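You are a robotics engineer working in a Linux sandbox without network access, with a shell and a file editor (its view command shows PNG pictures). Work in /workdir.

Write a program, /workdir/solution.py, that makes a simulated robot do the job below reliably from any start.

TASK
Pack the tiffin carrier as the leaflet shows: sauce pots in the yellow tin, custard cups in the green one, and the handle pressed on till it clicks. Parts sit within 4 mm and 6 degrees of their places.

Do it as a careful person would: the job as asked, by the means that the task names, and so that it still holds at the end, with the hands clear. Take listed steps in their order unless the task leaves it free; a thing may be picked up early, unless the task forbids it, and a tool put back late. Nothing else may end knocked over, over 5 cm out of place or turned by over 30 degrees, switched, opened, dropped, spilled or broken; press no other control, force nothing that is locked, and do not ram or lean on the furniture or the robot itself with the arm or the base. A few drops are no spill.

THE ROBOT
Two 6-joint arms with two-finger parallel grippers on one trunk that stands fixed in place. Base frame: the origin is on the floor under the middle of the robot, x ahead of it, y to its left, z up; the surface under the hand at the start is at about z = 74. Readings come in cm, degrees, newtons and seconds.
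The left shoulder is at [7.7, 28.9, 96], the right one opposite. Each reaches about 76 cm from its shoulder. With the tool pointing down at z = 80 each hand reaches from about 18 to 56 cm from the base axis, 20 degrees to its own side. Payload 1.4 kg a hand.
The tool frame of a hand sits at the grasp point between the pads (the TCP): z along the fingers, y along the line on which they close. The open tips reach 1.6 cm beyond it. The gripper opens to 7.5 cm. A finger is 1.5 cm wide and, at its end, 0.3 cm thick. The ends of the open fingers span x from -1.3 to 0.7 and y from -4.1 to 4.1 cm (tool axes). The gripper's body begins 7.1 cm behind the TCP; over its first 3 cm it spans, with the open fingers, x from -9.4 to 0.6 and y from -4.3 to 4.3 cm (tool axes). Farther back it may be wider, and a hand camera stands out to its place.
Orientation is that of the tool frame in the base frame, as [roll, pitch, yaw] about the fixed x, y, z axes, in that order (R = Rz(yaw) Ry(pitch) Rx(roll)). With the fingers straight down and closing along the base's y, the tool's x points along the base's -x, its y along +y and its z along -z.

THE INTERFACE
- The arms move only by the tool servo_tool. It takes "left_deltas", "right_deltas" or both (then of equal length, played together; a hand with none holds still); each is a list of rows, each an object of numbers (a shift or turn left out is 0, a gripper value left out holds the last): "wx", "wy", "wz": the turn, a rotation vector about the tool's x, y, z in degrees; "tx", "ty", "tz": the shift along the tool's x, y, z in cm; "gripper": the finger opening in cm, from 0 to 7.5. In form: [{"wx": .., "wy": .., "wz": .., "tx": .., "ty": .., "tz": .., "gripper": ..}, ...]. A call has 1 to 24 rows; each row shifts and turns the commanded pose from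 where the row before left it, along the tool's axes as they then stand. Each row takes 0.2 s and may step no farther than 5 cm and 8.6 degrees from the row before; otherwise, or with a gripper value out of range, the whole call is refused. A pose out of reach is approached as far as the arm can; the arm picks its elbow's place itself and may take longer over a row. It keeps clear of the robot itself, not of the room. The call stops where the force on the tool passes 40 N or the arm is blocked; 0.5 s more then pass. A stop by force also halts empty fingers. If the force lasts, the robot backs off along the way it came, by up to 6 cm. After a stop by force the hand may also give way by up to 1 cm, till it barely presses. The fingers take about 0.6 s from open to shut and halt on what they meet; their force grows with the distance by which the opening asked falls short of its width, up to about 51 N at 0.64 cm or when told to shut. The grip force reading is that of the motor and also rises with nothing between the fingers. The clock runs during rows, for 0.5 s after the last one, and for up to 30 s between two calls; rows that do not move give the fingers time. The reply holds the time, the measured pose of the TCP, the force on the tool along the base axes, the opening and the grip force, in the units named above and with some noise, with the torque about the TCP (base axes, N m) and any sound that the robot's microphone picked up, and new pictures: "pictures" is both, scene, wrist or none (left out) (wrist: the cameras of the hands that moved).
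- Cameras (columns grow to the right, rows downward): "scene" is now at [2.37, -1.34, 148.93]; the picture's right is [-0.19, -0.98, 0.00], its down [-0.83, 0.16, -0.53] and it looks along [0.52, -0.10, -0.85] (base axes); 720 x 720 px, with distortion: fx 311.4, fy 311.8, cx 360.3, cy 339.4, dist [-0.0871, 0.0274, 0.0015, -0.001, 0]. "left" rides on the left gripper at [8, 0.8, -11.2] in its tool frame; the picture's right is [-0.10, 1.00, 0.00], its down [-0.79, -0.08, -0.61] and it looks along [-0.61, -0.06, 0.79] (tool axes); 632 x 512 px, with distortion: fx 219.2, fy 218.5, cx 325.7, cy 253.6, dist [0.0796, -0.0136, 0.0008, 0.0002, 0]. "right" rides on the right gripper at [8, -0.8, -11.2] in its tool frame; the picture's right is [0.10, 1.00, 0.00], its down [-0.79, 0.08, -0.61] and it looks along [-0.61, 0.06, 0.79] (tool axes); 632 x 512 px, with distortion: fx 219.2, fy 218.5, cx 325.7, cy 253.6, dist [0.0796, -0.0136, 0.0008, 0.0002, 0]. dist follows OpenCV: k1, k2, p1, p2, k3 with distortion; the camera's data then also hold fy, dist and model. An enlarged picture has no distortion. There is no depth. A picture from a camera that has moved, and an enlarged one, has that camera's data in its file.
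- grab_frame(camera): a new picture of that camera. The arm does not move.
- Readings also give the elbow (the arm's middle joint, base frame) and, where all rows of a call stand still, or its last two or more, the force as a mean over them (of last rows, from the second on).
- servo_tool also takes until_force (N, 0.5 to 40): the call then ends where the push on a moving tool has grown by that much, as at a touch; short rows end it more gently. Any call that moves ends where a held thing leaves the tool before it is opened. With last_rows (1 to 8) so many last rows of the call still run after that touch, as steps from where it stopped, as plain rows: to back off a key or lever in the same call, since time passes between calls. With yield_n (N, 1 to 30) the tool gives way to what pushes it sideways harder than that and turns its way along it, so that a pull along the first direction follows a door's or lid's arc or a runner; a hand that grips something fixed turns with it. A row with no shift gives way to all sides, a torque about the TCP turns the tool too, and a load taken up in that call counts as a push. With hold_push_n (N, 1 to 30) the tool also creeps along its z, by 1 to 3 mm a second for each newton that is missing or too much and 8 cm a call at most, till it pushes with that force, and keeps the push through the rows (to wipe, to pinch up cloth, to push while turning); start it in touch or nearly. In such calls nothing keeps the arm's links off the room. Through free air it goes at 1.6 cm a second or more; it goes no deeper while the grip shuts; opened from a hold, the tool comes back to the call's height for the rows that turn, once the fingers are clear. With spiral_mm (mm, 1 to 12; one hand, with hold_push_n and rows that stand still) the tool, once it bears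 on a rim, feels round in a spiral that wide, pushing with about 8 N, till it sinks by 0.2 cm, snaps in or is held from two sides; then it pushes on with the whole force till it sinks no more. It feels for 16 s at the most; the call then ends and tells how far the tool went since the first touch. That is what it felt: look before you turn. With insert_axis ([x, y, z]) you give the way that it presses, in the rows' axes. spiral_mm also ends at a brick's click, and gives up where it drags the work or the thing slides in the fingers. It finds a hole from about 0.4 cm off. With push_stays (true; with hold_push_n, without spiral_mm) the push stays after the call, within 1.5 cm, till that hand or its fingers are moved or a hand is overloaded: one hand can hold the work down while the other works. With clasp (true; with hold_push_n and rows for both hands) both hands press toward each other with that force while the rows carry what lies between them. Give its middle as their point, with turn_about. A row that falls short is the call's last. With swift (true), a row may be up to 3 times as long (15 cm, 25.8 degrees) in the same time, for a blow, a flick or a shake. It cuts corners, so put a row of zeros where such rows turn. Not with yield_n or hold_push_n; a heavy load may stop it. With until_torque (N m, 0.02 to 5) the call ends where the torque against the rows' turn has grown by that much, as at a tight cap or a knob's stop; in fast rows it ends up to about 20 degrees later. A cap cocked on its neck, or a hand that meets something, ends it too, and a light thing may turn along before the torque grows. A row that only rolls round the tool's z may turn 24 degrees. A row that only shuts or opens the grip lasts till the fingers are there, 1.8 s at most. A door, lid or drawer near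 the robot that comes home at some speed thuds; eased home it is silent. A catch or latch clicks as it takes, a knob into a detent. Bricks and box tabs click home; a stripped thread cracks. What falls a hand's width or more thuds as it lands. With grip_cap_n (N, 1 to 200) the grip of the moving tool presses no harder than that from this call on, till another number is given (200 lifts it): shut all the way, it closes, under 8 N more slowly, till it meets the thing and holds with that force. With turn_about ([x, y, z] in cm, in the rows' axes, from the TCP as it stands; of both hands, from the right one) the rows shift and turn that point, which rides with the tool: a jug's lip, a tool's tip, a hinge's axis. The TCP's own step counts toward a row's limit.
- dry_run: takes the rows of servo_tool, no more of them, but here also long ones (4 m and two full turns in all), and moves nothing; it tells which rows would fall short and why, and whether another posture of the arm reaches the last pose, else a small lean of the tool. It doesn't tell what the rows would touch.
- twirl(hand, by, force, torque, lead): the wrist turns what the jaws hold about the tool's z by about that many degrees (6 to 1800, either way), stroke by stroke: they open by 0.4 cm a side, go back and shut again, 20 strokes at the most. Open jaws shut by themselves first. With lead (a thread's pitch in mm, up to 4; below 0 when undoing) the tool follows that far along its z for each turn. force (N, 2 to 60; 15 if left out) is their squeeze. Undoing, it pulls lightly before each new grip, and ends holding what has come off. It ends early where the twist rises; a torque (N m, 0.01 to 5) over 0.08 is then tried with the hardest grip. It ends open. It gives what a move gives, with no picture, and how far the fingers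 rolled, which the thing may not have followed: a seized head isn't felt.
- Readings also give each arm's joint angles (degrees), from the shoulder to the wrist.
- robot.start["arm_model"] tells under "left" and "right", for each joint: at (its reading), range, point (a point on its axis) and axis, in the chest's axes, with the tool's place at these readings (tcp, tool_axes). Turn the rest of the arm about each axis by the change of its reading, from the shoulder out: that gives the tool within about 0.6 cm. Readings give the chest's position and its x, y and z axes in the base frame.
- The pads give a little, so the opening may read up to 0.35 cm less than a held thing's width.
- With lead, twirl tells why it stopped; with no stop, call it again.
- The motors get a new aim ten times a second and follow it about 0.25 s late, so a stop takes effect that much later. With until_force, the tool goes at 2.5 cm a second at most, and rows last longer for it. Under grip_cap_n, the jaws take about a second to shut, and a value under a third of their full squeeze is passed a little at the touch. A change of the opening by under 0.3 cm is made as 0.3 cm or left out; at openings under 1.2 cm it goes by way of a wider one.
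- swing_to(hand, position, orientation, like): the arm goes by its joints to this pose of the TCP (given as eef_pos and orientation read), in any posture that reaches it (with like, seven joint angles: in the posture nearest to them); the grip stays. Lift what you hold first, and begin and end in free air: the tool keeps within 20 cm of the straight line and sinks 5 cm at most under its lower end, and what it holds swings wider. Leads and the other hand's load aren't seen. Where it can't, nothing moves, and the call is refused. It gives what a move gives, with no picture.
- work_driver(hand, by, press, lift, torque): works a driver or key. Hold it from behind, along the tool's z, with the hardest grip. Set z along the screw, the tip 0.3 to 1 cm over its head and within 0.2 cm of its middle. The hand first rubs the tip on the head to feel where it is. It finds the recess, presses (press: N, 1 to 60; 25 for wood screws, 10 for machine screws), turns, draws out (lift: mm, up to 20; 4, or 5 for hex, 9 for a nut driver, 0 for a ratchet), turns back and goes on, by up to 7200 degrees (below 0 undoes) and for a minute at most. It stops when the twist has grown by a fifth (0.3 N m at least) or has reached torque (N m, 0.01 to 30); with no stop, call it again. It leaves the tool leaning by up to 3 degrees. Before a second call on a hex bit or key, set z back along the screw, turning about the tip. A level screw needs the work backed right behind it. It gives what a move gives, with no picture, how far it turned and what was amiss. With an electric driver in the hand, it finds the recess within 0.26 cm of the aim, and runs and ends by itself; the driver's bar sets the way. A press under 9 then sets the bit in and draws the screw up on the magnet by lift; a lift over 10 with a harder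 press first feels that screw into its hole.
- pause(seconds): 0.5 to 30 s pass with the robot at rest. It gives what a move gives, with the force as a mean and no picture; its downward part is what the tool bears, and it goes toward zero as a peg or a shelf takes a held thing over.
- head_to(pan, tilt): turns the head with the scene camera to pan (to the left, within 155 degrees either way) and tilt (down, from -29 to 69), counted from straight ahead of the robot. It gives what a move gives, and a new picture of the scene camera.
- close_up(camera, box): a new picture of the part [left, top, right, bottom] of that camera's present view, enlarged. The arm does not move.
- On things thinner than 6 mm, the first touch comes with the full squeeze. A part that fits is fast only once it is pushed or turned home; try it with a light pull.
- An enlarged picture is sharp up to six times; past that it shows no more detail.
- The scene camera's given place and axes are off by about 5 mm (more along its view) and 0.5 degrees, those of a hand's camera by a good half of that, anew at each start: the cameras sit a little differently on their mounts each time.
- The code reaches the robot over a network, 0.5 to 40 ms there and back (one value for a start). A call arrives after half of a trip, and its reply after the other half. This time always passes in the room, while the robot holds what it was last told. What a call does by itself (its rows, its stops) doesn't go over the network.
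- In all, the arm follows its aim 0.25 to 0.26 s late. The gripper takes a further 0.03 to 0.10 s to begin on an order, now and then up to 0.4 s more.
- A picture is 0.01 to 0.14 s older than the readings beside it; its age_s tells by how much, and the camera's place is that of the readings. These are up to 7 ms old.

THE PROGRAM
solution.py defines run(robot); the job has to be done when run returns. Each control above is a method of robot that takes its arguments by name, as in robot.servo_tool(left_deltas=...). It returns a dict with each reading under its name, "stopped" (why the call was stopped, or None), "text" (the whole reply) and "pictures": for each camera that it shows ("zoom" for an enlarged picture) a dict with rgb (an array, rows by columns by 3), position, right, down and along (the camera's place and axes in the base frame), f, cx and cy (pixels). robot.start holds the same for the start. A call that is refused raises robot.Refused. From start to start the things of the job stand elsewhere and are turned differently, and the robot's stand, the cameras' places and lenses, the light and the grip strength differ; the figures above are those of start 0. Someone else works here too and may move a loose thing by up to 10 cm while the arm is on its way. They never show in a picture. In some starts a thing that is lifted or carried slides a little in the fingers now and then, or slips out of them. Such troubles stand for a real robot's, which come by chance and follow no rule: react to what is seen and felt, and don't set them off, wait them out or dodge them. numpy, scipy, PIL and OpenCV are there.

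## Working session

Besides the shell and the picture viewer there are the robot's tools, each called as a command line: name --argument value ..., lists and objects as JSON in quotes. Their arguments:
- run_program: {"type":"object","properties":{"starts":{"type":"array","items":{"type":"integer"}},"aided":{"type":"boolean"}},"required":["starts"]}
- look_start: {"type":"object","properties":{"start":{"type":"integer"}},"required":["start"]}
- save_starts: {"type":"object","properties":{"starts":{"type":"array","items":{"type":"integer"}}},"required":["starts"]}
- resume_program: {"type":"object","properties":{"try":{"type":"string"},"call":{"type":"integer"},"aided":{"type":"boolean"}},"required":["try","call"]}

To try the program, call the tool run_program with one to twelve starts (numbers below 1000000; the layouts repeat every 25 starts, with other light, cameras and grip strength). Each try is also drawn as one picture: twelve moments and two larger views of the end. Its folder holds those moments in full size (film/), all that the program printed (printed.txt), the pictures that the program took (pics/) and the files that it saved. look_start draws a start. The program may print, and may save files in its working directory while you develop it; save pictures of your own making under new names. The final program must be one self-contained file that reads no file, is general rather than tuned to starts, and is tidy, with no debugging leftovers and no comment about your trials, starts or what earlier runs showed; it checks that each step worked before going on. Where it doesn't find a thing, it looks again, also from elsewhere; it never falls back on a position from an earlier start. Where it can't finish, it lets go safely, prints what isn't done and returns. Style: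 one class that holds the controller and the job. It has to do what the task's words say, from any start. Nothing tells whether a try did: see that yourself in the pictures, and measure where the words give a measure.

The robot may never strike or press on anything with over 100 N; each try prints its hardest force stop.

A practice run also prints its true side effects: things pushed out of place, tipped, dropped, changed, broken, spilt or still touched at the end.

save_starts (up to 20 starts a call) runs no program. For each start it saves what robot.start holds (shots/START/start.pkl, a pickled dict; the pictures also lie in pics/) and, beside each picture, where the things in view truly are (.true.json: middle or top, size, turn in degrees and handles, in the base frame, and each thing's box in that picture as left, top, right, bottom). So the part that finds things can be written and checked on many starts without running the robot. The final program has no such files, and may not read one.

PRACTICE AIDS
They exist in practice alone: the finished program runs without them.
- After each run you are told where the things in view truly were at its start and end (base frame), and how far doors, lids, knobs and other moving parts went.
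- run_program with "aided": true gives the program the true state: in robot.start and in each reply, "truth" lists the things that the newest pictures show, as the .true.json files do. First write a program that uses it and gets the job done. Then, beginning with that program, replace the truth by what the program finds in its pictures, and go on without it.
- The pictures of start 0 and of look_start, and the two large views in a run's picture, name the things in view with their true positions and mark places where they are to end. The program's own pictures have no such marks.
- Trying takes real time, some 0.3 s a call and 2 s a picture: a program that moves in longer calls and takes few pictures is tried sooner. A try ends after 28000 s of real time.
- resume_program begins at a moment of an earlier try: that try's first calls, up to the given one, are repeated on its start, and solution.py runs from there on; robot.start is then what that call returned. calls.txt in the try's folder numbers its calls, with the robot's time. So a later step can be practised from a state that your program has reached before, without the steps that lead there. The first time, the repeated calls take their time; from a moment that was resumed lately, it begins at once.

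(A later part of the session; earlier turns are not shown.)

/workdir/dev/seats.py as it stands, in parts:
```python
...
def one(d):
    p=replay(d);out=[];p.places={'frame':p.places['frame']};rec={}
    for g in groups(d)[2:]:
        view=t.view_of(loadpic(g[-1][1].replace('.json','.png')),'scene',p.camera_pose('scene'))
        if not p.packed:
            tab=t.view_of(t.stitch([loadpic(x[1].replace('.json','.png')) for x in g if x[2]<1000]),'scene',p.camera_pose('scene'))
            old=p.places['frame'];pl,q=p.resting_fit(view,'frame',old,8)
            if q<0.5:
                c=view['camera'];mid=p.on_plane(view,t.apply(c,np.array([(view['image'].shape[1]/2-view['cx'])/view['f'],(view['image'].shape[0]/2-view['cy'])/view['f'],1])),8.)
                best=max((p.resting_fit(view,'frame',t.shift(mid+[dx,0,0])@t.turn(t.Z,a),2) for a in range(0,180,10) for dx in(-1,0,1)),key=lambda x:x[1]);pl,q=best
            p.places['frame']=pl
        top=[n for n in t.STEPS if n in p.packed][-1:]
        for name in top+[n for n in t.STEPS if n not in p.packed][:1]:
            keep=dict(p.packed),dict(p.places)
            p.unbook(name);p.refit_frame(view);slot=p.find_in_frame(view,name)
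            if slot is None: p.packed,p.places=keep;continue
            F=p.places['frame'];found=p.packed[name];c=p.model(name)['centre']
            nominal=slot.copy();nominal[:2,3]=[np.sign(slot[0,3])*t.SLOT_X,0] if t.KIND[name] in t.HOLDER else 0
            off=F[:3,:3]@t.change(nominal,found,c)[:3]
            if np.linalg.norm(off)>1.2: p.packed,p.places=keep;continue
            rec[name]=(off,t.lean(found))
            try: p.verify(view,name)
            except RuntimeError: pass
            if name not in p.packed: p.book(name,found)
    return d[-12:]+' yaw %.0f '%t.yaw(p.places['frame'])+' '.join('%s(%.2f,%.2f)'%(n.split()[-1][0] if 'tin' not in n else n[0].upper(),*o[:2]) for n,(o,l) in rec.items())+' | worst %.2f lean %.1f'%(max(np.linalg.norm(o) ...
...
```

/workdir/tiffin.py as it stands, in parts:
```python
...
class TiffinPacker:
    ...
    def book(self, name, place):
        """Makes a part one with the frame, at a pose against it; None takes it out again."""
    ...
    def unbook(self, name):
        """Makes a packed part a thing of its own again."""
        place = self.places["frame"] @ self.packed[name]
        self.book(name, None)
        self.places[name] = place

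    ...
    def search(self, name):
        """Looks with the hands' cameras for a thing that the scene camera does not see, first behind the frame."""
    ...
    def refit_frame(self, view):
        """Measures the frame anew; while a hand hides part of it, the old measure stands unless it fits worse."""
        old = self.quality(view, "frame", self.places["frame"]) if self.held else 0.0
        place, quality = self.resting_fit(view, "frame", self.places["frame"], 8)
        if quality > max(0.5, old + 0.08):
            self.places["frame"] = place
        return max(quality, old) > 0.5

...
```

```bash
cd /workdir; python3 - <<'E'
s=open('dev/seats.py').read()
s=s.replace("            p.unbook(name);p.refit_frame(view)","            if name in p.packed: p.unbook(name)\n            p.refit_frame(view)")
s=s.replace("if slot is None: p.packed,p.places=keep;continue","if slot is None: p.packed,p.places=keep;p.book('none',None);continue").replace(">1.2: p.packed,p.places=keep;continue",">1.2: p.packed,p.places=keep;p.book('none',None);continue").replace("Pool(4)","Pool(2)")
open('dev/seats.py','w').write(s)
E
cd dev; OMP_NUM_THREADS=1 timeout 570 python3 seats.py ../runs/047_start* ../runs/046_start* 2>&1 | tail -30
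```

```text
047_start200 yaw 115 B(0.04,0.04) Y(-0.07,0.07) p(-0.09,0.04) p(-0.08,0.03) G(0.02,0.01) c(-0.04,0.00) c(-0.02,0.00) l(-0.03,-0.04) h(-0.03,0.04) | worst 0.10 lean 2.7
047_start202 yaw 115 B(-0.11,-0.03) Y(0.00,-0.12) p(-0.09,-0.02) p(0.04,0.03) G(0.07,-0.01) c(0.01,0.01) c(0.10,-0.08) l(0.07,-0.06) h(-0.04,0.01) | worst 0.13 lean 2.4
047_start203 yaw 109 B(-0.11,0.09) Y(-0.01,0.06) p(-0.08,0.04) p(-0.01,0.02) G(0.09,-0.02) c(0.16,0.04) c(0.07,-0.08) l(0.02,-0.12) h(0.02,-0.03) | worst 0.16 lean 0.8
047_start206 yaw 109 B(0.08,-0.03) Y(-0.02,-0.05) p(-0.09,-0.04) p(-0.01,-0.09) G(0.02,0.03) c(0.05,0.13) c(0.07,-0.10) l(0.06,0.11) h(-0.03,0.03) | worst 0.14 lean 2.0
047_start207 yaw 121 B(-0.01,-0.12) Y(0.08,-0.08) p(0.04,0.01) p(0.15,-0.00) G(0.04,-0.07) c(0.07,-0.14) c(0.05,0.04) l(0.02,-0.00) h(0.03,-0.00) | worst 0.16 lean 2.5
047_start209 yaw 116 B(0.05,0.12) Y(-0.02,0.13) p(-0.13,0.12) p(-0.08,-0.04) G(-0.09,0.04) c(-0.09,-0.07) c(0.10,-0.18) l(0.04,-0.08) h(-0.00,0.03) | worst 0.20 lean 2.6
047_start211 yaw 134 B(0.13,0.02) Y(0.14,0.05) p(0.06,0.01) p(0.14,0.02) G(0.10,-0.02) c(0.13,-0.02) c(0.12,-0.05) l(0.20,-0.03) h(-0.04,-0.00) | worst 0.20 lean 0.4
047_start212 yaw 124 B(0.08,0.02) Y(0.14,-0.09) p(0.15,-0.19) p(0.12,-0.18) G(0.06,-0.10) c(0.02,-0.12) c(0.10,-0.04) l(0.20,-0.10) h(-0.04,0.01) | worst 0.25 lean 2.7
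047_start215 yaw 126 B(0.01,-0.10) Y(0.08,-0.12) p(0.05,0.36) p(0.03,-0.13) G(0.18,-0.12) c(0.18,-0.00) c(0.08,-0.06) l(0.24,-0.13) h(0.15,-0.16) | worst 0.37 lean 2.6
047_start218 yaw 148 B(0.11,0.04) Y(0.04,-0.02) p(0.06,-0.17) p(-0.12,0.06) G(0.13,-0.02) c(0.20,-0.16) c(0.04,0.02) l(0.16,-0.09) h(-0.08,0.04) | worst 0.26 lean 3.4
047_start221 yaw 132 B(-0.04,0.11) Y(0.03,0.13) p(-0.09,0.20) p(0.03,0.04) G(0.12,0.04) c(-0.02,0.02) c(0.13,-0.02) l(0.12,0.11) h(-0.06,0.02) | worst 0.22 lean 1.8
047_start224 yaw 113 B(-0.02,0.01) Y(0.03,-0.12) p(0.01,-0.08) p(0.03,0.10) G(-0.04,-0.02) c(-0.04,-0.02) c(-0.04,-0.06) l(-0.13,0.01) h(-0.02,-0.03) | worst 0.13 lean 3.1
/046_start19 yaw 124 B(0.01,-0.15) Y(0.01,-0.05) p(-0.14,-0.19) p(0.02,-0.11) G(0.10,-0.13) c(-0.01,-0.19) c(0.04,-0.10) l(0.11,-0.29) h(-0.05,-0.00) | worst 0.30 lean 2.0
/046_start20 yaw 122 B(0.03,-0.12) Y(0.07,-0.14) p(-0.08,-0.08) p(0.09,-0.20) G(0.13,-0.02) c(0.00,-0.01) c(0.04,0.08) l(0.09,-0.08) h(0.08,-0.09) | worst 0.22 lean 2.8
/046_start21 yaw 133 B(0.02,0.15) Y(-0.03,0.10) p(-0.00,0.03) p(-0.04,0.04) G(-0.05,0.01) c(-0.03,0.03) c(-0.17,-0.09) l(0.08,0.08) h(-0.08,-0.04) | worst 0.19 lean 0.5
/046_start22 yaw 121 B(0.05,-0.07) Y(-0.00,-0.03) p(0.09,0.11) p(0.02,-0.16) G(-0.01,-0.07) c(-0.16,-0.08) c(-0.05,-0.11) l(-0.01,-0.13) h(-0.06,0.05) | worst 0.18 lean 2.9
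/046_start23 yaw 130 B(0.33,0.45) Y(0.32,0.41) p(0.52,0.43) p(0.13,0.21) G(0.37,0.35) c(0.23,0.21) c(0.61,0.55) l(0.29,0.42) h(0.45,0.34) | worst 0.82 lean 0.7
/046_start24 yaw 114 B(0.07,-0.10) Y(0.02,-0.03) p(-0.03,0.04) p(0.03,-0.15) G(-0.08,-0.03) c(0.02,-0.11) c(-0.03,0.02) l(0.03,0.09) h(-0.05,-0.07) | worst 0.16 lean 2.7
```

```bash
cd /workdir; sed -n 20,50p src/1_geometry.py; grep -n "def lid_shape" -A10 src/2_shapes.py; grep -n "def tin_shape" -A22 src/2_shapes.py; grep -n "def frame_shape" -A14 src/2_shapes.py
```

```text
UPPER_ARM, FOREARM, ELBOW_BEND, WRIST = 26.4, 25.224, 13.79, 7.4
TCP_FROM_WRIST = np.array([4.4, 0.0, 16.64])
JOINT_MIN = np.array([-100.0, -80.0, 26.0, -87.0, 15.0, -118.0])
JOINT_MAX = np.array([100.0, 110.0, 165.0, 87.0, 165.0, 118.0])
STICK_SLIP = np.array([0.05, 0.08, 0.1, 0.3, 0.08, 0.08])
STIFFNESS = np.array([120.0, 120.0, 110.0, 20.0, 20.0, 17.0])  # N cm for a degree
PLATE_FRONT, PLATE_TOP, COLUMN_RADIUS = 15.5, 85.5, 6.5
STRETCHED = 55.0  # under this elbow angle, small moves grow rough
PARKED = np.array([-45.0, -14.0, 94.0, 82.0, 90.0, 0.0])

BASE_TOP, ROD_X, ROD_TOP, SLOT_X = 0.76, 6.8, 17.7, 2.65
TIN_FLOOR, TIN_RIM, LUG_BOTTOM, LUG_PLAY = 0.72, 5.0, 3.2, 0.15
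BAR_Z, GRIP_Z, GRIP_RADIUS = 1.53, 4.75, 1.0
HANDLE_WEIGHT = 1.2  # N
SEATS = {"blue tin": 0.79, "yellow tin": 5.27, "green tin": 9.75, "lid": 14.12, "handle": 16.4}
PAD = np.array([-0.15, 0.0, 0.8])
SOFT_GRIP = {"pot": 15, "cup": 10}
ON_ITS_SIDE = {"pot": (82,), "cup": (61, 85), "handle": (88,)}
RIGHTING_STEP = 72
REGRASP_COST = 2.0
SIZE_ERROR = 0.005
CELL = 0.15  # of the view from above
STEPS = ("blue tin", "yellow tin", "first pot", "second pot", "green tin", "first cup", "second cup", "lid", "handle")
HOLDER = {"pot": "yellow tin", "cup": "green tin"}
TINS = ("blue tin", "yellow tin", "green tin")
KIND = {"frame": "frame", "blue tin": "rice tin", "yellow tin": "tin", "first pot": "pot", "second pot": "pot",
        "green tin": "tin", "first cup": "cup", "second cup": "cup", "lid": "lid", "handle": "handle",
        "peg board": "board"}


# ---------------------------------------------------------------- poses and the arms' geometry
120:def lid_shape():
121-    edges = [ring(5.52, 0.88, 90, contrast=-1), ring(5.51, 0.62, 60, contrast=-1, side=1),
122-             ring(1.04, 3.02, 24, contrast=1, side=-1), ring(1.04, 1.37, 24, contrast=1, side=1),
123-             flanks([0, 0, 1.5], [0, 0, 2.9], 1.04, 6)]
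124-    cloud = [hoops(5.5, (0, 0.9)), hoops(3.5, [1.0]), hoops(1.05, (1.5, 3.2))]
125-    return shape(edges, [drum(0.9, 1, 3.1), np.vstack([drum(5.4, 0.1, 0.8), drum(1, 1, 1.25)])], cloud, 15)
126-
127-
128-def handle_shape():
129-    length, width, under, over = 7.65, 0.85, BAR_Z - 0.15, BAR_Z + 0.15
130-    along = shift(Z * GRIP_Z) @ turn(Y, 90)
71:def tin_shape(divided, covered=False):
72-    edges = [flanks([0, 0, 0.8], [0, 0, 4.4], 5.5, 8)]
73-    if covered:
74-        edges += [ring(5.53, 4.79, 50, contrast=1, side=1), ring(5.49, 4.97, 50, contrast=-1, side=1)]
75-    else:
76-        edges += [ring(5.23, 4.72, 70, contrast=-1, side=-1), ring(5.3, 5.02, 70, contrast=-1, side=1),
77-                  ring(5.53, 4.85, 50, side=1), ring(5.5, 4.98, 50, side=-1), ring(5.5, 0.52, 40, side=1)]
78-    pieces, cloud = [drum(5.35, 0.5, 4.87)], [hoops(5.5, (0.5, 2, 3.5, 5)), hoops(5.2, (2, 3.5, 5))]
79-    for s in (-1, 1):
80-        edges += [ring(1.1, 4.22, 24, s * ROD_X), ring(0.43, 4.22, 16, s * ROD_X, contrast=1),
81-                  ring(1.1, 3.24, 12, s * ROD_X, side=1)]
82-        pieces.append(drum(1.1, 3.24, 4.22, s * ROD_X))
83-        cloud.append(hoops(1.1, (3.2, 4.2), s * ROD_X))
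84-        if divided:
85-            edges.append(line([0.14 * s, -4.9 * s, 3.2], [0.14 * s, 4.9 * s, 3.2], 20, contrast=-1))
86-            cloud.append(lattice([0.14 * s], np.linspace(-5, 5, 21), (2, 3.2)))
87-    return shape(edges, pieces, cloud, bowls=[] if covered else [0])
88-
89-
90-def frame_shape():
91-    edges, pieces = [ring(5.4, BASE_TOP, 70, contrast=-1)], [drum(5.38, 0, BASE_TOP)]
92-    cloud = [hoops(radius, [BASE_TOP]) for radius in (1.5, 3.5, 5.4)]
93-    for s in (-1, 1):
90:def frame_shape():
91-    edges, pieces = [ring(5.4, BASE_TOP, 70, contrast=-1)], [drum(5.38, 0, BASE_TOP)]
92-    cloud = [hoops(radius, [BASE_TOP]) for radius in (1.5, 3.5, 5.4)]
93-    for s in (-1, 1):
94-        tab = np.array([[5.6, -1.07, 0.62], [7.87, -1.07, 0.62], [7.87, 1.07, 0.62], [5.6, 1.07, 0.62]]) * [s, s, 1]
95-        edges += [polyline(tab, (6, 6, 6), contrast=-1), ring(0.2, 17.6, 8, s * ROD_X, side=-1),
96-                  flanks([s * ROD_X, 0, 1.2], [s * ROD_X, 0, 14], 0.27, 24),
97-                  flanks([s * ROD_X, 0, 14], [s * ROD_X, 0, 17.3], 0.27, 12)]
98-        pieces += [drum(0.25, 0, 17.6, s * ROD_X), np.vstack([tab * [1, 1, 0], tab * [1, 1, 0.95]])]
99-        cloud += [tab * [1, 1, 0], hoops(0.3, np.linspace(0.5, ROD_TOP, 36), s * ROD_X, 4)]
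100-    return shape(edges, pieces, cloud)
101-
102-
103-def pot_shape():
104-    edges = [ring(2.0, 2.9, 40, side=1), ring(2.1, 2.85, 40, side=-1), ring(1.81, 0.05, 40),
```

```bash
cd /workdir; ls runs | cut -d_ -f1 | uniq -c | tail -18; grep -h "PACKED" runs/045_start43/log.txt | head -14 | cut -c1-220
```

```text
      6 029
      1 030
      1 031
      1 032
      1 033
      1 034
      6 035
      1 036
      6 038
      1 039
      1 040
     10 041
      8 042
      8 043
      6 044
      4 045
      6 046
     12 047
 92   101s PACKED blue tin [-0.09  0.06  0.79] lean 0.0 true [([0.14, -0.03, 3.3], 0)]
144   154s PACKED yellow tin [-0.13 -0.06  5.27] lean 0.1 true [([0.22, 0.03, 7.8], 0)]
199   211s PACKED first pot [ 2.64 -0.12  5.99] lean 0.6 true [([-2.72, 0.14, 7.4], 0)]
235   261s PACKED first pot [ 2.67 -0.14  5.99] lean 0.8 true [([-2.58, 0.11, 7.4], 0), ([2.75, -0.01, 7.4], 0)]
235   261s PACKED second pot [-2.65  0.02  5.99] lean 2.6 true [([-2.58, 0.11, 7.4], 0), ([2.75, -0.01, 7.4], 0)]
288   324s PACKED green tin [-0.03 -0.08  9.75] lean 0.1 true [([0.08, 0.05, 12.3], 0)]
330   370s PACKED first cup [ 2.78  0.04 10.47] lean 0.3 true [([-2.69, -0.08, 11.8], 0)]
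375   426s PACKED first cup [ 2.78  0.04 10.47] lean 0.3 true [([-2.69, -0.08, 11.8], 0), ([2.75, -0.01, 11.8], 0)]
375   426s PACKED second cup [-2.65 -0.   10.47] lean 0.2 true [([-2.69, -0.08, 11.8], 0), ([2.75, -0.01, 11.8], 0)]
420   477s PACKED lid [-0.09  0.02 14.12] lean 0.1 true [([0.14, -0.03, 15.7], 0)]
445   523s PACKED lid [-0.09  0.02 14.12] lean 0.1 true [([0.14, -0.03, 15.7], 0)]
487   575s PACKED handle [ 0.02 -0.03 16.4 ] lean 0.4 true [([0.0, -0.0, 19.3], 0)]
515   614s PACKED handle [ 0.05 -0.   16.4 ] lean 0.4 true [([0.0, -0.0, 19.2], 0)]
```

```bash
cd /workdir; python3 - <<'E'
import re,glob,collections,numpy as np
rows=collections.defaultdict(list)
for d in sorted(sum([glob.glob('runs/%s_start*'%a) for a in ('029','035','038','041','042','043','045')],[])):
    last={}
    try: L=open(d+'/log.txt').read().splitlines()
    except: continue
    for l in L:
        m=re.search(r's (NOT PACKED|PACKED) (.*?) \[(.*?)\] lean ([\d.]+) true (.*)',l)
        if not m or not m[5].strip() or m[1]!='PACKED': continue
        tr=eval(m[5])
        if tr: last[m[2].split()[-1] if 'tin' not in m[2] else m[2]]=[np.array(x[0][:2]) for x in tr]
    for k,xs in last.items():
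        for x in xs:
            s=np.array([np.sign(x[0])*2.65,0]) if k in('pot','cup') else 0
            if np.linalg.norm(x-s)<1: rows[k].append((round(float(np.linalg.norm(x-s)),2),d[5:]))
for k,r in rows.items():
    v=np.array([a for a,_ in r]);print(k,len(v),'rms %.3f'%np.sqrt((v**2).mean()),sorted(r)[-5:])
E
```

```text
blue tin 48 rms 0.149 [(0.22, '042_start9'), (0.23, '035_start81'), (0.23, '038_start57'), (0.23, '042_start104'), (0.23, '045_start40')]
yellow tin 48 rms 0.130 [(0.22, '029_start56'), (0.22, '041_start51'), (0.22, '042_start9'), (0.22, '045_start43'), (0.23, '043_start102')]
pot 96 rms 0.181 [(0.32, '043_start102'), (0.33, '038_start57'), (0.34, '042_start76'), (0.34, '043_start111'), (0.39, '043_start100')]
green tin 48 rms 0.114 [(0.14, '043_start87'), (0.15, '029_start33'), (0.15, '035_start30'), (0.2, '045_start38'), (0.22, '043_start107')]
cup 96 rms 0.165 [(0.26, '041_start87'), (0.27, '035_start30'), (0.3, '035_start81'), (0.33, '029_start4'), (0.33, '035_start27')]
lid 48 rms 0.191 [(0.28, '041_start86'), (0.3, '035_start27'), (0.3, '035_start81'), (0.32, '029_start33'), (0.32, '038_start61')]
handle 45 rms 0.000 [(0.0, '043_start87'), (0.0, '045_start38'), (0.0, '045_start40'), (0.0, '045_start42'), (0.0, '045_start43')]
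```

```bash
cd /workdir; head -24 runs/047_start212/calls.txt | tr '\n' '|'; echo; head -24 runs/047_start202/calls.txt | tr '\n' '|'; echo; head -24 runs/047_start200/calls.txt | tr '\n' '|'; echo; grep -l "can't take" runs/*/log.txt; grep -h "can't take" runs/04*/log.txt | cut -c1-200 | head; sed -n '/def servo/,/def book/p' src/4_motion.py
```

```text
1 1.2 s head_to|2 6.5 s servo_tool|3 10.5 s servo_tool|4 10.5 s close_up|5 10.5 s close_up|6 13.1 s close_up|7 14.0 s close_up|8 14.9 s close_up|9 15.0 s close_up|10 16.1 s close_up|11 16.7 s close_up|12 16.8 s close_up|13 16.8 s close_up|14 16.9 s close_up|15 16.9 s close_up|16 17.0 s close_up|17 19.6 s close_up|18 19.7 s close_up|19 19.8 s close_up|20 19.9 s close_up|21 20.9 s close_up|22 21.6 s close_up|23 21.6 s close_up|24 21.8 s close_up|
1 1.1 s head_to|2 4.1 s servo_tool|3 8.6 s servo_tool|4 8.6 s close_up|5 8.6 s close_up|6 10.9 s close_up|7 11.0 s close_up|8 11.9 s close_up|9 12.0 s close_up|10 13.0 s close_up|11 13.7 s close_up|12 13.7 s close_up|13 13.8 s close_up|14 13.8 s close_up|15 13.8 s close_up|16 13.9 s close_up|17 16.1 s close_up|18 16.2 s close_up|19 17.0 s close_up|20 17.1 s close_up|21 18.2 s close_up|22 18.9 s close_up|23 18.9 s close_up|24 19.0 s close_up|
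1 1.1 s head_to|2 6.5 s servo_tool|3 7.2 s servo_tool|4 11.3 s servo_tool|5 11.3 s close_up|6 11.4 s close_up|7 13.8 s close_up|8 13.9 s close_up|9 14.0 s close_up|10 14.1 s close_up|11 15.2 s close_up|12 15.9 s close_up|13 15.9 s close_up|14 16.0 s close_up|15 16.0 s close_up|16 16.1 s close_up|17 16.1 s close_up|18 18.4 s close_up|19 18.5 s close_up|20 18.6 s close_up|21 18.7 s close_up|22 19.8 s close_up|23 20.6 s close_up|24 20.6 s close_up|
runs/035_start27/log.txt
runs/041_start52/log.txt
runs/042_start77/log.txt
   TEXT right hand out of reach, approached as far as the arm can: row 1 (row 1: the arm can't take that pose from this posture; short by 0.0 cm and 5.0 degrees)
 43    42s TROUBLE the right arm was stopped: row 1 (row 1: the arm can't take that pose from this posture; short by 0.0 cm and 5.0 degrees)
   TEXT right hand out of reach, approached as far as the arm can: row 1 (row 1: the arm can't take that pose from this posture; short by 0.0 cm and 5.0 degrees)
 43    44s TROUBLE the right arm was stopped: row 1 (row 1: the arm can't take that pose from this posture; short by 0.0 cm and 5.0 degrees)
    def servo(self, hand, rows, **options):
        self.reply = self.robot.servo_tool(**{hand + "_deltas": rows}, **options)
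        self.sounds += self.reply.get("heard", "")
        trouble = self.reply["stopped"] or self.reply.get(hand + " hand out of reach, approached as far as the arm can")
        if trouble:
            self.arms[hand]["aim"] = self.read_joints(hand)
            if "left the tool" in trouble:
                self.held = None
            raise RuntimeError(f"the {hand} arm was stopped: {trouble}")

    def aim(self, hand, aims, **options):
        """Sends the arm's aim through these joint angles, in rows of an allowed length."""
        arm, todo, rows = self.arms[hand], [*aims, aims[-1]], []
        last = arm["aim"]
        while todo:
            step = change(np.eye(4), inv(forward(hand, last)) @ forward(hand, todo[0]))
            if norm(step[:3]) > 4.5 or norm(step[3:]) > 8:
                todo.insert(0, (last + todo[0]) / 2)
                continue
            rows.append(dict(zip(("tx", "ty", "tz", "wx", "wy", "wz"), step.tolist())))
            last = todo.pop(0)
            if len(rows) == 24 or not todo:
                self.servo(hand, rows, **options)
                arm["aim"], rows = last, []

    def follow(self, hand, path, **options):
        """Takes the joint readings along a path, leading each joint by what its friction holds back."""
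        arm, aims = self.arms[hand], []
        reached = self.read_joints(hand)
        lead = np.clip(arm["aim"] - reached, -8, 8)
        for target in path:
            turning = (target - reached) * arm["way"] < -0.06
            arm["way"] = np.where(turning, -arm["way"], arm["way"])
            lead = lead + turning * arm["way"] * arm["friction"] * dead_band(target)
            reached = np.where((target - reached) * arm["way"] > 0, target, reached)
            aims.append(np.clip(reached + lead, JOINT_MIN - [5, 5, 10, 0, 5, 0], JOINT_MAX))
        self.aim(hand, aims, **options)

    def line(self, hand, start, end, step=1.0):
        """The joint path along a straight line between two tool poses; None where it leaves the arm's reach."""
        whole = change(start, end)
        count = max(1, math.ceil(max(norm(whole[:3]), norm(whole[3:]) / 3) / step))
        path = [self.joints(hand, changed(start, whole * k / count)) for k in range(1, count + 1)]
        return None if any(q is None for q in path) else path

    def go_straight(self, hand, end, step=1.0, **options):
        path = self.line(hand, self.tool(hand), end, step)
        if path is None:
            raise RuntimeError(f"the {hand} arm cannot reach its aim")
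        self.follow(hand, path, **options)

    def push(self, hand, rest, point, force):
        """Sets the aim so far beyond the rest aim that the soft joints press a point of the tool with a force."""
        lead = np.degrees(self.jacobian(hand, point)[:3].T @ force) / STIFFNESS
        self.aim(hand, np.linspace(self.arms[hand]["aim"], rest + lead, 4)[1:])

    def nudge(self, hand, rest, jacobian):
        """Makes a small correction with those joints whose sticking spoils it least, and learns their friction."""
        arm, before = self.arms[hand], self.read_joints(hand)
        steps = [np.linalg.pinv(jacobian * used) @ rest for used in itertools.product((0, 1), repeat=6)]

        def spoilt(step):
            slip = STICK_SLIP * (abs(step) > 1e-6) * np.where(step * arm["way"] < 0, 1.6, 1) + 0.1 * abs(step)
            return norm(rest - jacobian @ step) ** 2 + norm(jacobian * slip) ** 2

        step, way = min(steps[1:], key=spoilt), arm["way"]
        self.follow(hand, [before + step])
        short = (before + step - self.read_joints(hand)) * arm["way"] * (way != arm["way"])
        arm["friction"] = np.clip(arm["friction"] + 0.6 * short / dead_band(before), 0.4, 1.6)

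    def mouth(self):
        """The height, on the held part, at which it first meets its place."""
        return LUG_BOTTOM if self.held["name"] in TINS else 0.0

    def settle(self, hand, end, tolerance):
        """Corrects the tool's pose until it, or the part it holds, is within the tolerance."""
        point = apply(self.held["hold"], Z * self.mouth()) if self.held else np.zeros(3)
        weights = np.array([1, 1, 0.7, 0.05, 0.05, 0.1])
        tolerance *= 1 + max(STRETCHED - self.read_joints(hand)[2], 0) / 12
        for _ in range(6):
            rest = weights * change(self.tool(hand), end, point)
            if norm(rest) < tolerance:
                break
            if norm(rest) > 1:
                self.go_straight(hand, end, 1.5)
            else:
                self.nudge(hand, rest, weights[:, None] * self.jacobian(hand, point))

    def set_opening(self, hand, opening):
        self.arms[hand]["opening"] = opening
        if abs(self.reply[hand + "_opening"] - opening) > 0.15:
            self.servo(hand, [{"gripper": opening}] * 2, grip_cap_n=200)

    # ------------------------------------------------------------ finding a clear way

    def model(self, name):
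        return self.shapes[KIND[name]]

    def book(self, name, place):
```

```bash
cd /workdir; ./ctx 042_start77 26 56 | grep -v 'fit#' | cut -c1-200; sed -n '/def cloud/,$p' src/4_motion.py
```

```text
 26 24s travel right [27.5 -28.3 90.3] rest [0.2 -0.5 -0.1 -1.9 -1.1 0.1] q [4. -4. 126. 54. 88. -0.]
 29 30s travel right [45.3 -8.7 95. ] rest [-0.2 0. -0.5 0.4 1.1 0.6] q [28. 37. 61. 70. 86. -16.]
 31 31s settle 1 from [0.48 0.26 -2. 0.91 1.19 0.86] to [0.24 -0.01 0.08 0.6 -0.32 -0.03]
 33 33s straight rest [-0.01 -0.02 -0.13 -0.1 0.19 -0.26] open 2.99 grip 0.0
 35 34s settle 1 from [0.09 0.06 -0.5 -0.07 0.23 -0.29] to [-0. 0.03 -0.02 -0.15 -0.26 0.1 ]
 37 37s straight rest [0.55 0.08 0.94 -0.03 -1.6 -0.11] open 0.54 grip 50.4
 39 40s travel right [43.9 -7.3 89.4] rest [0.3 -0.1 0.9 -0. -1.4 -0. ] q [30. 38. 75. 57. 91. 7.]
 41 40s settle 1 from [0.3 -0.1 0.15 -0. -1.44 -0.01] to [-0.1 -0. -0.21 -0.25 -0.79 -0.11]
 42 42s straight rest [0.05 -0.11 -0.26 -0.08 -0.27 0. ] open 0.54 grip 50.0
 TEXT right hand out of reach, approached as far as the arm can: row 1 (row 1: the arm can't take that pose from this posture; short by 0.0 
 43 44s TROUBLE the right arm was stopped: row 1 (row 1: the arm can't take that pose from this posture; short by 0.0 cm and 5.0 degrees)
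 45 52s travel right [21.7 -46.6 107.5] rest [-0.9 0.1 -0.9 -1.2 1.2 -0.8] q [-45. -12. 90. 84. 88. -0.]
 48 52s SURVEY missing [] table 73.68 handle [0.5 0.3 0.2] 0; frame [0.8 0. -0.4] 0
 49 52s PLAN blue tin left grasp [0.1 -5.4 5.3] lean 40 direct [46.5 -13.3 74.5] yaw 112 cost 1.6 0.2s
 52 59s travel left [31.8 12.7 90.3] rest [-0.2 -0. -0. -0.3 0.2 0.3] q [34. 16. 104. 56. 90. -0.]
 56 66s travel left [28.4 14.6 82.4] rest [0.1 0. 0. 0.1 0.1 0.2] q [19. 14. 130. 43. 50. -100.]
    def cloud(self, *but):
        return np.vstack([self.backdrop] + [apply(place, self.model(name)["cloud"])
                                            for name, place in self.standing(*but)])

    def body(self, hand, opening):
        key = hand, round(opening, 1)
        if key not in self.bodies:
            self.bodies[key] = body_of(hand_pieces(*key))
        return self.bodies[key]

    @staticmethod
    def clearance(hand, body, tool, cloud):
        return min(gap(body, tool, cloud), motor_gap(hand, tool, cloud))

    def room_gaps(self, body, tool):
        """A body's gaps to the table and to the wall beside the table."""
        low = apply(tool, body["corners"]).min(0)
        return low[2] - self.table, low[1] - (self.edges["right"] - 3)

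    def own_gap(self, hand, q):
        """A hand's gap, at these joint readings, to the plate that carries the arms and to its own arm's column."""
        corners = self.body(hand, 4.0)["corners"]
        x, y, z = apply(forward(hand, q), corners[corners[:, 2] > -14]).T
        column = np.hypot(x - shoulder(hand)[0], y - shoulder(hand)[1]) - COLUMN_RADIUS
        return min(np.maximum(x - PLATE_FRONT, z - PLATE_TOP).min(), column.min())

    def sweep(self, hand, a, b):
        """A path between two sets of joint readings that keeps a held part upright; None if there is none."""
        start, end = self.tool(hand, a), self.tool(hand, b)
        count = math.ceil(max(norm(start[:3, 3] - end[:3, 3]) / 2, abs(b - a).max() / 5, 1))
        path = []
        for share in (1 - np.cos(np.arange(1, count + 1) * np.pi / count)) / 2:
            q = a + share * (b - a)
            if self.held and self.held["name"] != "handle":
                tool = self.tool(hand, q)
                up = unit((1 - share) * start[2, :3] + share * end[2, :3])
                q = self.joints(hand, changed(tool, np.r_[0, 0, 0, np.degrees(np.cross(tool[:3, :3] @ up, Z))]))
                if q is None:
                    return None
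            path.append(q)
        return path

    def lift(self, hand, tool, height):
        """The joint path up from a tool pose, drawn in where the reach demands it; None if there is none."""
        inward = unit((shoulder(hand) - tool[:3, 3]) * [1, 1, 0])
        for back in (0, 3, 6, 10, 15):
            top = shift(height * Z + back * inward) @ tool
            if self.joints(hand, shift(-inward) @ top) is not None:
                return self.line(hand, tool, top, 1.5)
        return None

    def route(self, hand, end, margin, detours):
        """The path to joint readings that best keeps the margin: up, across and down; None if there is none."""
        start, cloud = self.read_joints(hand), self.cloud()
        pieces = hand_pieces(hand, self.arms[hand]["opening"])
        if self.held:
            pieces += [apply(self.held["hold"], piece) for piece in self.model(self.held["name"])["pieces"]]
        body = body_of(pieces)

        def room(q):
            tool = self.tool(hand, q)
            return min(self.clearance(hand, body, tool, cloud), *self.room_gaps(body, tool))

        tightest = min(room(start), room(end), 1.0) - 0.5

        def price(path):
            total = 0.0 if path else math.inf
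            for q in path or ():
                clear = room(q)
                if clear < tightest:
                    return math.inf
                total += 10 * max(margin - clear, 0) ** 3 + 10 * max(2 - self.own_gap(hand, q), 0) ** 3
                total += (max(q[2] - 140, 0) / 5) ** 2
            return total

        def ways_out(q):
            for height in (0, 4, 8, 13, 19):
                up = self.lift(hand, self.tool(hand, q), height) if height else [q]
                cost = height + price(up)
                if cost == math.inf:
                    continue
                yield cost, up
                top = self.tool(hand, up[-1])
                for aside in detours:
                    onward = self.line(hand, top, shift(aside) @ top, 1.5)
                    if onward:
                        yield cost + norm(aside) + price(onward), up + onward

        least, best = math.inf, None
        pairs = sorted(itertools.product(ways_out(start), ways_out(end)), key=lambda pair: pair[0][0] + pair[1][0])
        for (up_cost, up), (down_cost, down) in pairs[:300]:
            if up_cost + down_cost >= least:
                break
            across = self.sweep(hand, up[-1], down[-1])
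            cost = up_cost + down_cost + price(across)
            if cost < least:
                least, best = cost, up + across + down[-2::-1] + [end]
        return best

    def travel(self, hand, tool, margin=2.5):
        end = self.joints(hand, tool)
        for detours in () if end is None else ((), hoops(12, (0, 7), count=6)):
            path = self.route(hand, end, margin, detours)
            if path:
                self.follow(hand, path)
                return
        raise RuntimeError(f"the {hand} arm has no clear way")

    def park(self, hand):
        """Takes an empty hand out of the scene camera's sight; there an aim that has come adrift shows and is reset."""
        if abs(self.read_joints(hand) - PARKED).max() > 5:
            self.travel(hand, self.tool(hand, PARKED))
        if abs(self.arms[hand]["aim"] - self.read_joints(hand)).max() > 2.5:
            self.arms[hand]["aim"] = self.read_joints(hand)
```

```bash
cd /workdir; python3 dev/st2.py 035 038 041 042 043 045 | tail -6; grep -h "NOT PACKED" runs/04[1235]_start*/log.txt runs/03[58]_start*/log.txt | cut -c1-170
```

```text
045_start43  t[-0.06 0. ] t[-0.06 0.07] p[-0.06 0.07] p[-0.09 0.05] t[-0.03 0.05] c[-0.05 0.08] c[-0.08 0.06] l[-0.04 0.04] h[-0.04 0.03]
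tin 126 meas-true mean [-0.02  0.03] sd [0.06 0.05] | true mean [ 0.05 -0.04] sd [0.08 0.08] | meas mean [ 0.03 -0.02] sd [0.07 0.07]
pot 84 meas-true mean [-0.05  0.04] sd [0.07 0.06] | true mean [ 0.05 -0.05] sd [0.12 0.12] | meas mean [-0.01 -0.01] sd [0.11 0.1 ]
cup 84 meas-true mean [-0.01  0.02] sd [0.07 0.04] | true mean [ 0.04 -0.05] sd [0.12 0.09] | meas mean [ 0.03 -0.03] sd [0.09 0.08]
lid 42 meas-true mean [0.01 0.02] sd [0.07 0.05] | true mean [ 0.07 -0.08] sd [0.1  0.12] | meas mean [ 0.08 -0.06] sd [0.1  0.11]
handle 41 meas-true mean [-0.05  0.01] sd [0.06 0.03] | true mean [0. 0.] sd [0. 0.] | meas mean [-0.05  0.01] sd [0.06 0.03]
399   497s NOT PACKED first cup [-2.39  0.25 10.47] lean 0.5 true [([2.22, -0.36, 11.8], 0)]
429   533s NOT PACKED first cup [-2.4   0.26 10.47] lean 0.5 true [([2.22, -0.36, 11.8], 0)]
490   619s NOT PACKED first cup [-2.78  0.31 10.47] lean 0.2 true [([-2.84, 0.39, 11.8], 0)]
421   500s NOT PACKED first cup [ 2.83  0.36 10.47] lean 0.4 true [([2.81, 0.34, 11.8], 0)]
467   553s NOT PACKED first cup [ 2.46  0.12 10.47] lean 0.3 true [([2.47, 0.1, 11.8], 0)]
186   203s NOT PACKED yellow tin [-0.03 -0.01  5.27] lean 1.6 true [([0.0, 0.0, 8.0], 2)]
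446   505s NOT PACKED first cup [-3.11  0.05 10.47] lean 0.3 true [([3.05, -0.11, 11.8], 0)]
```

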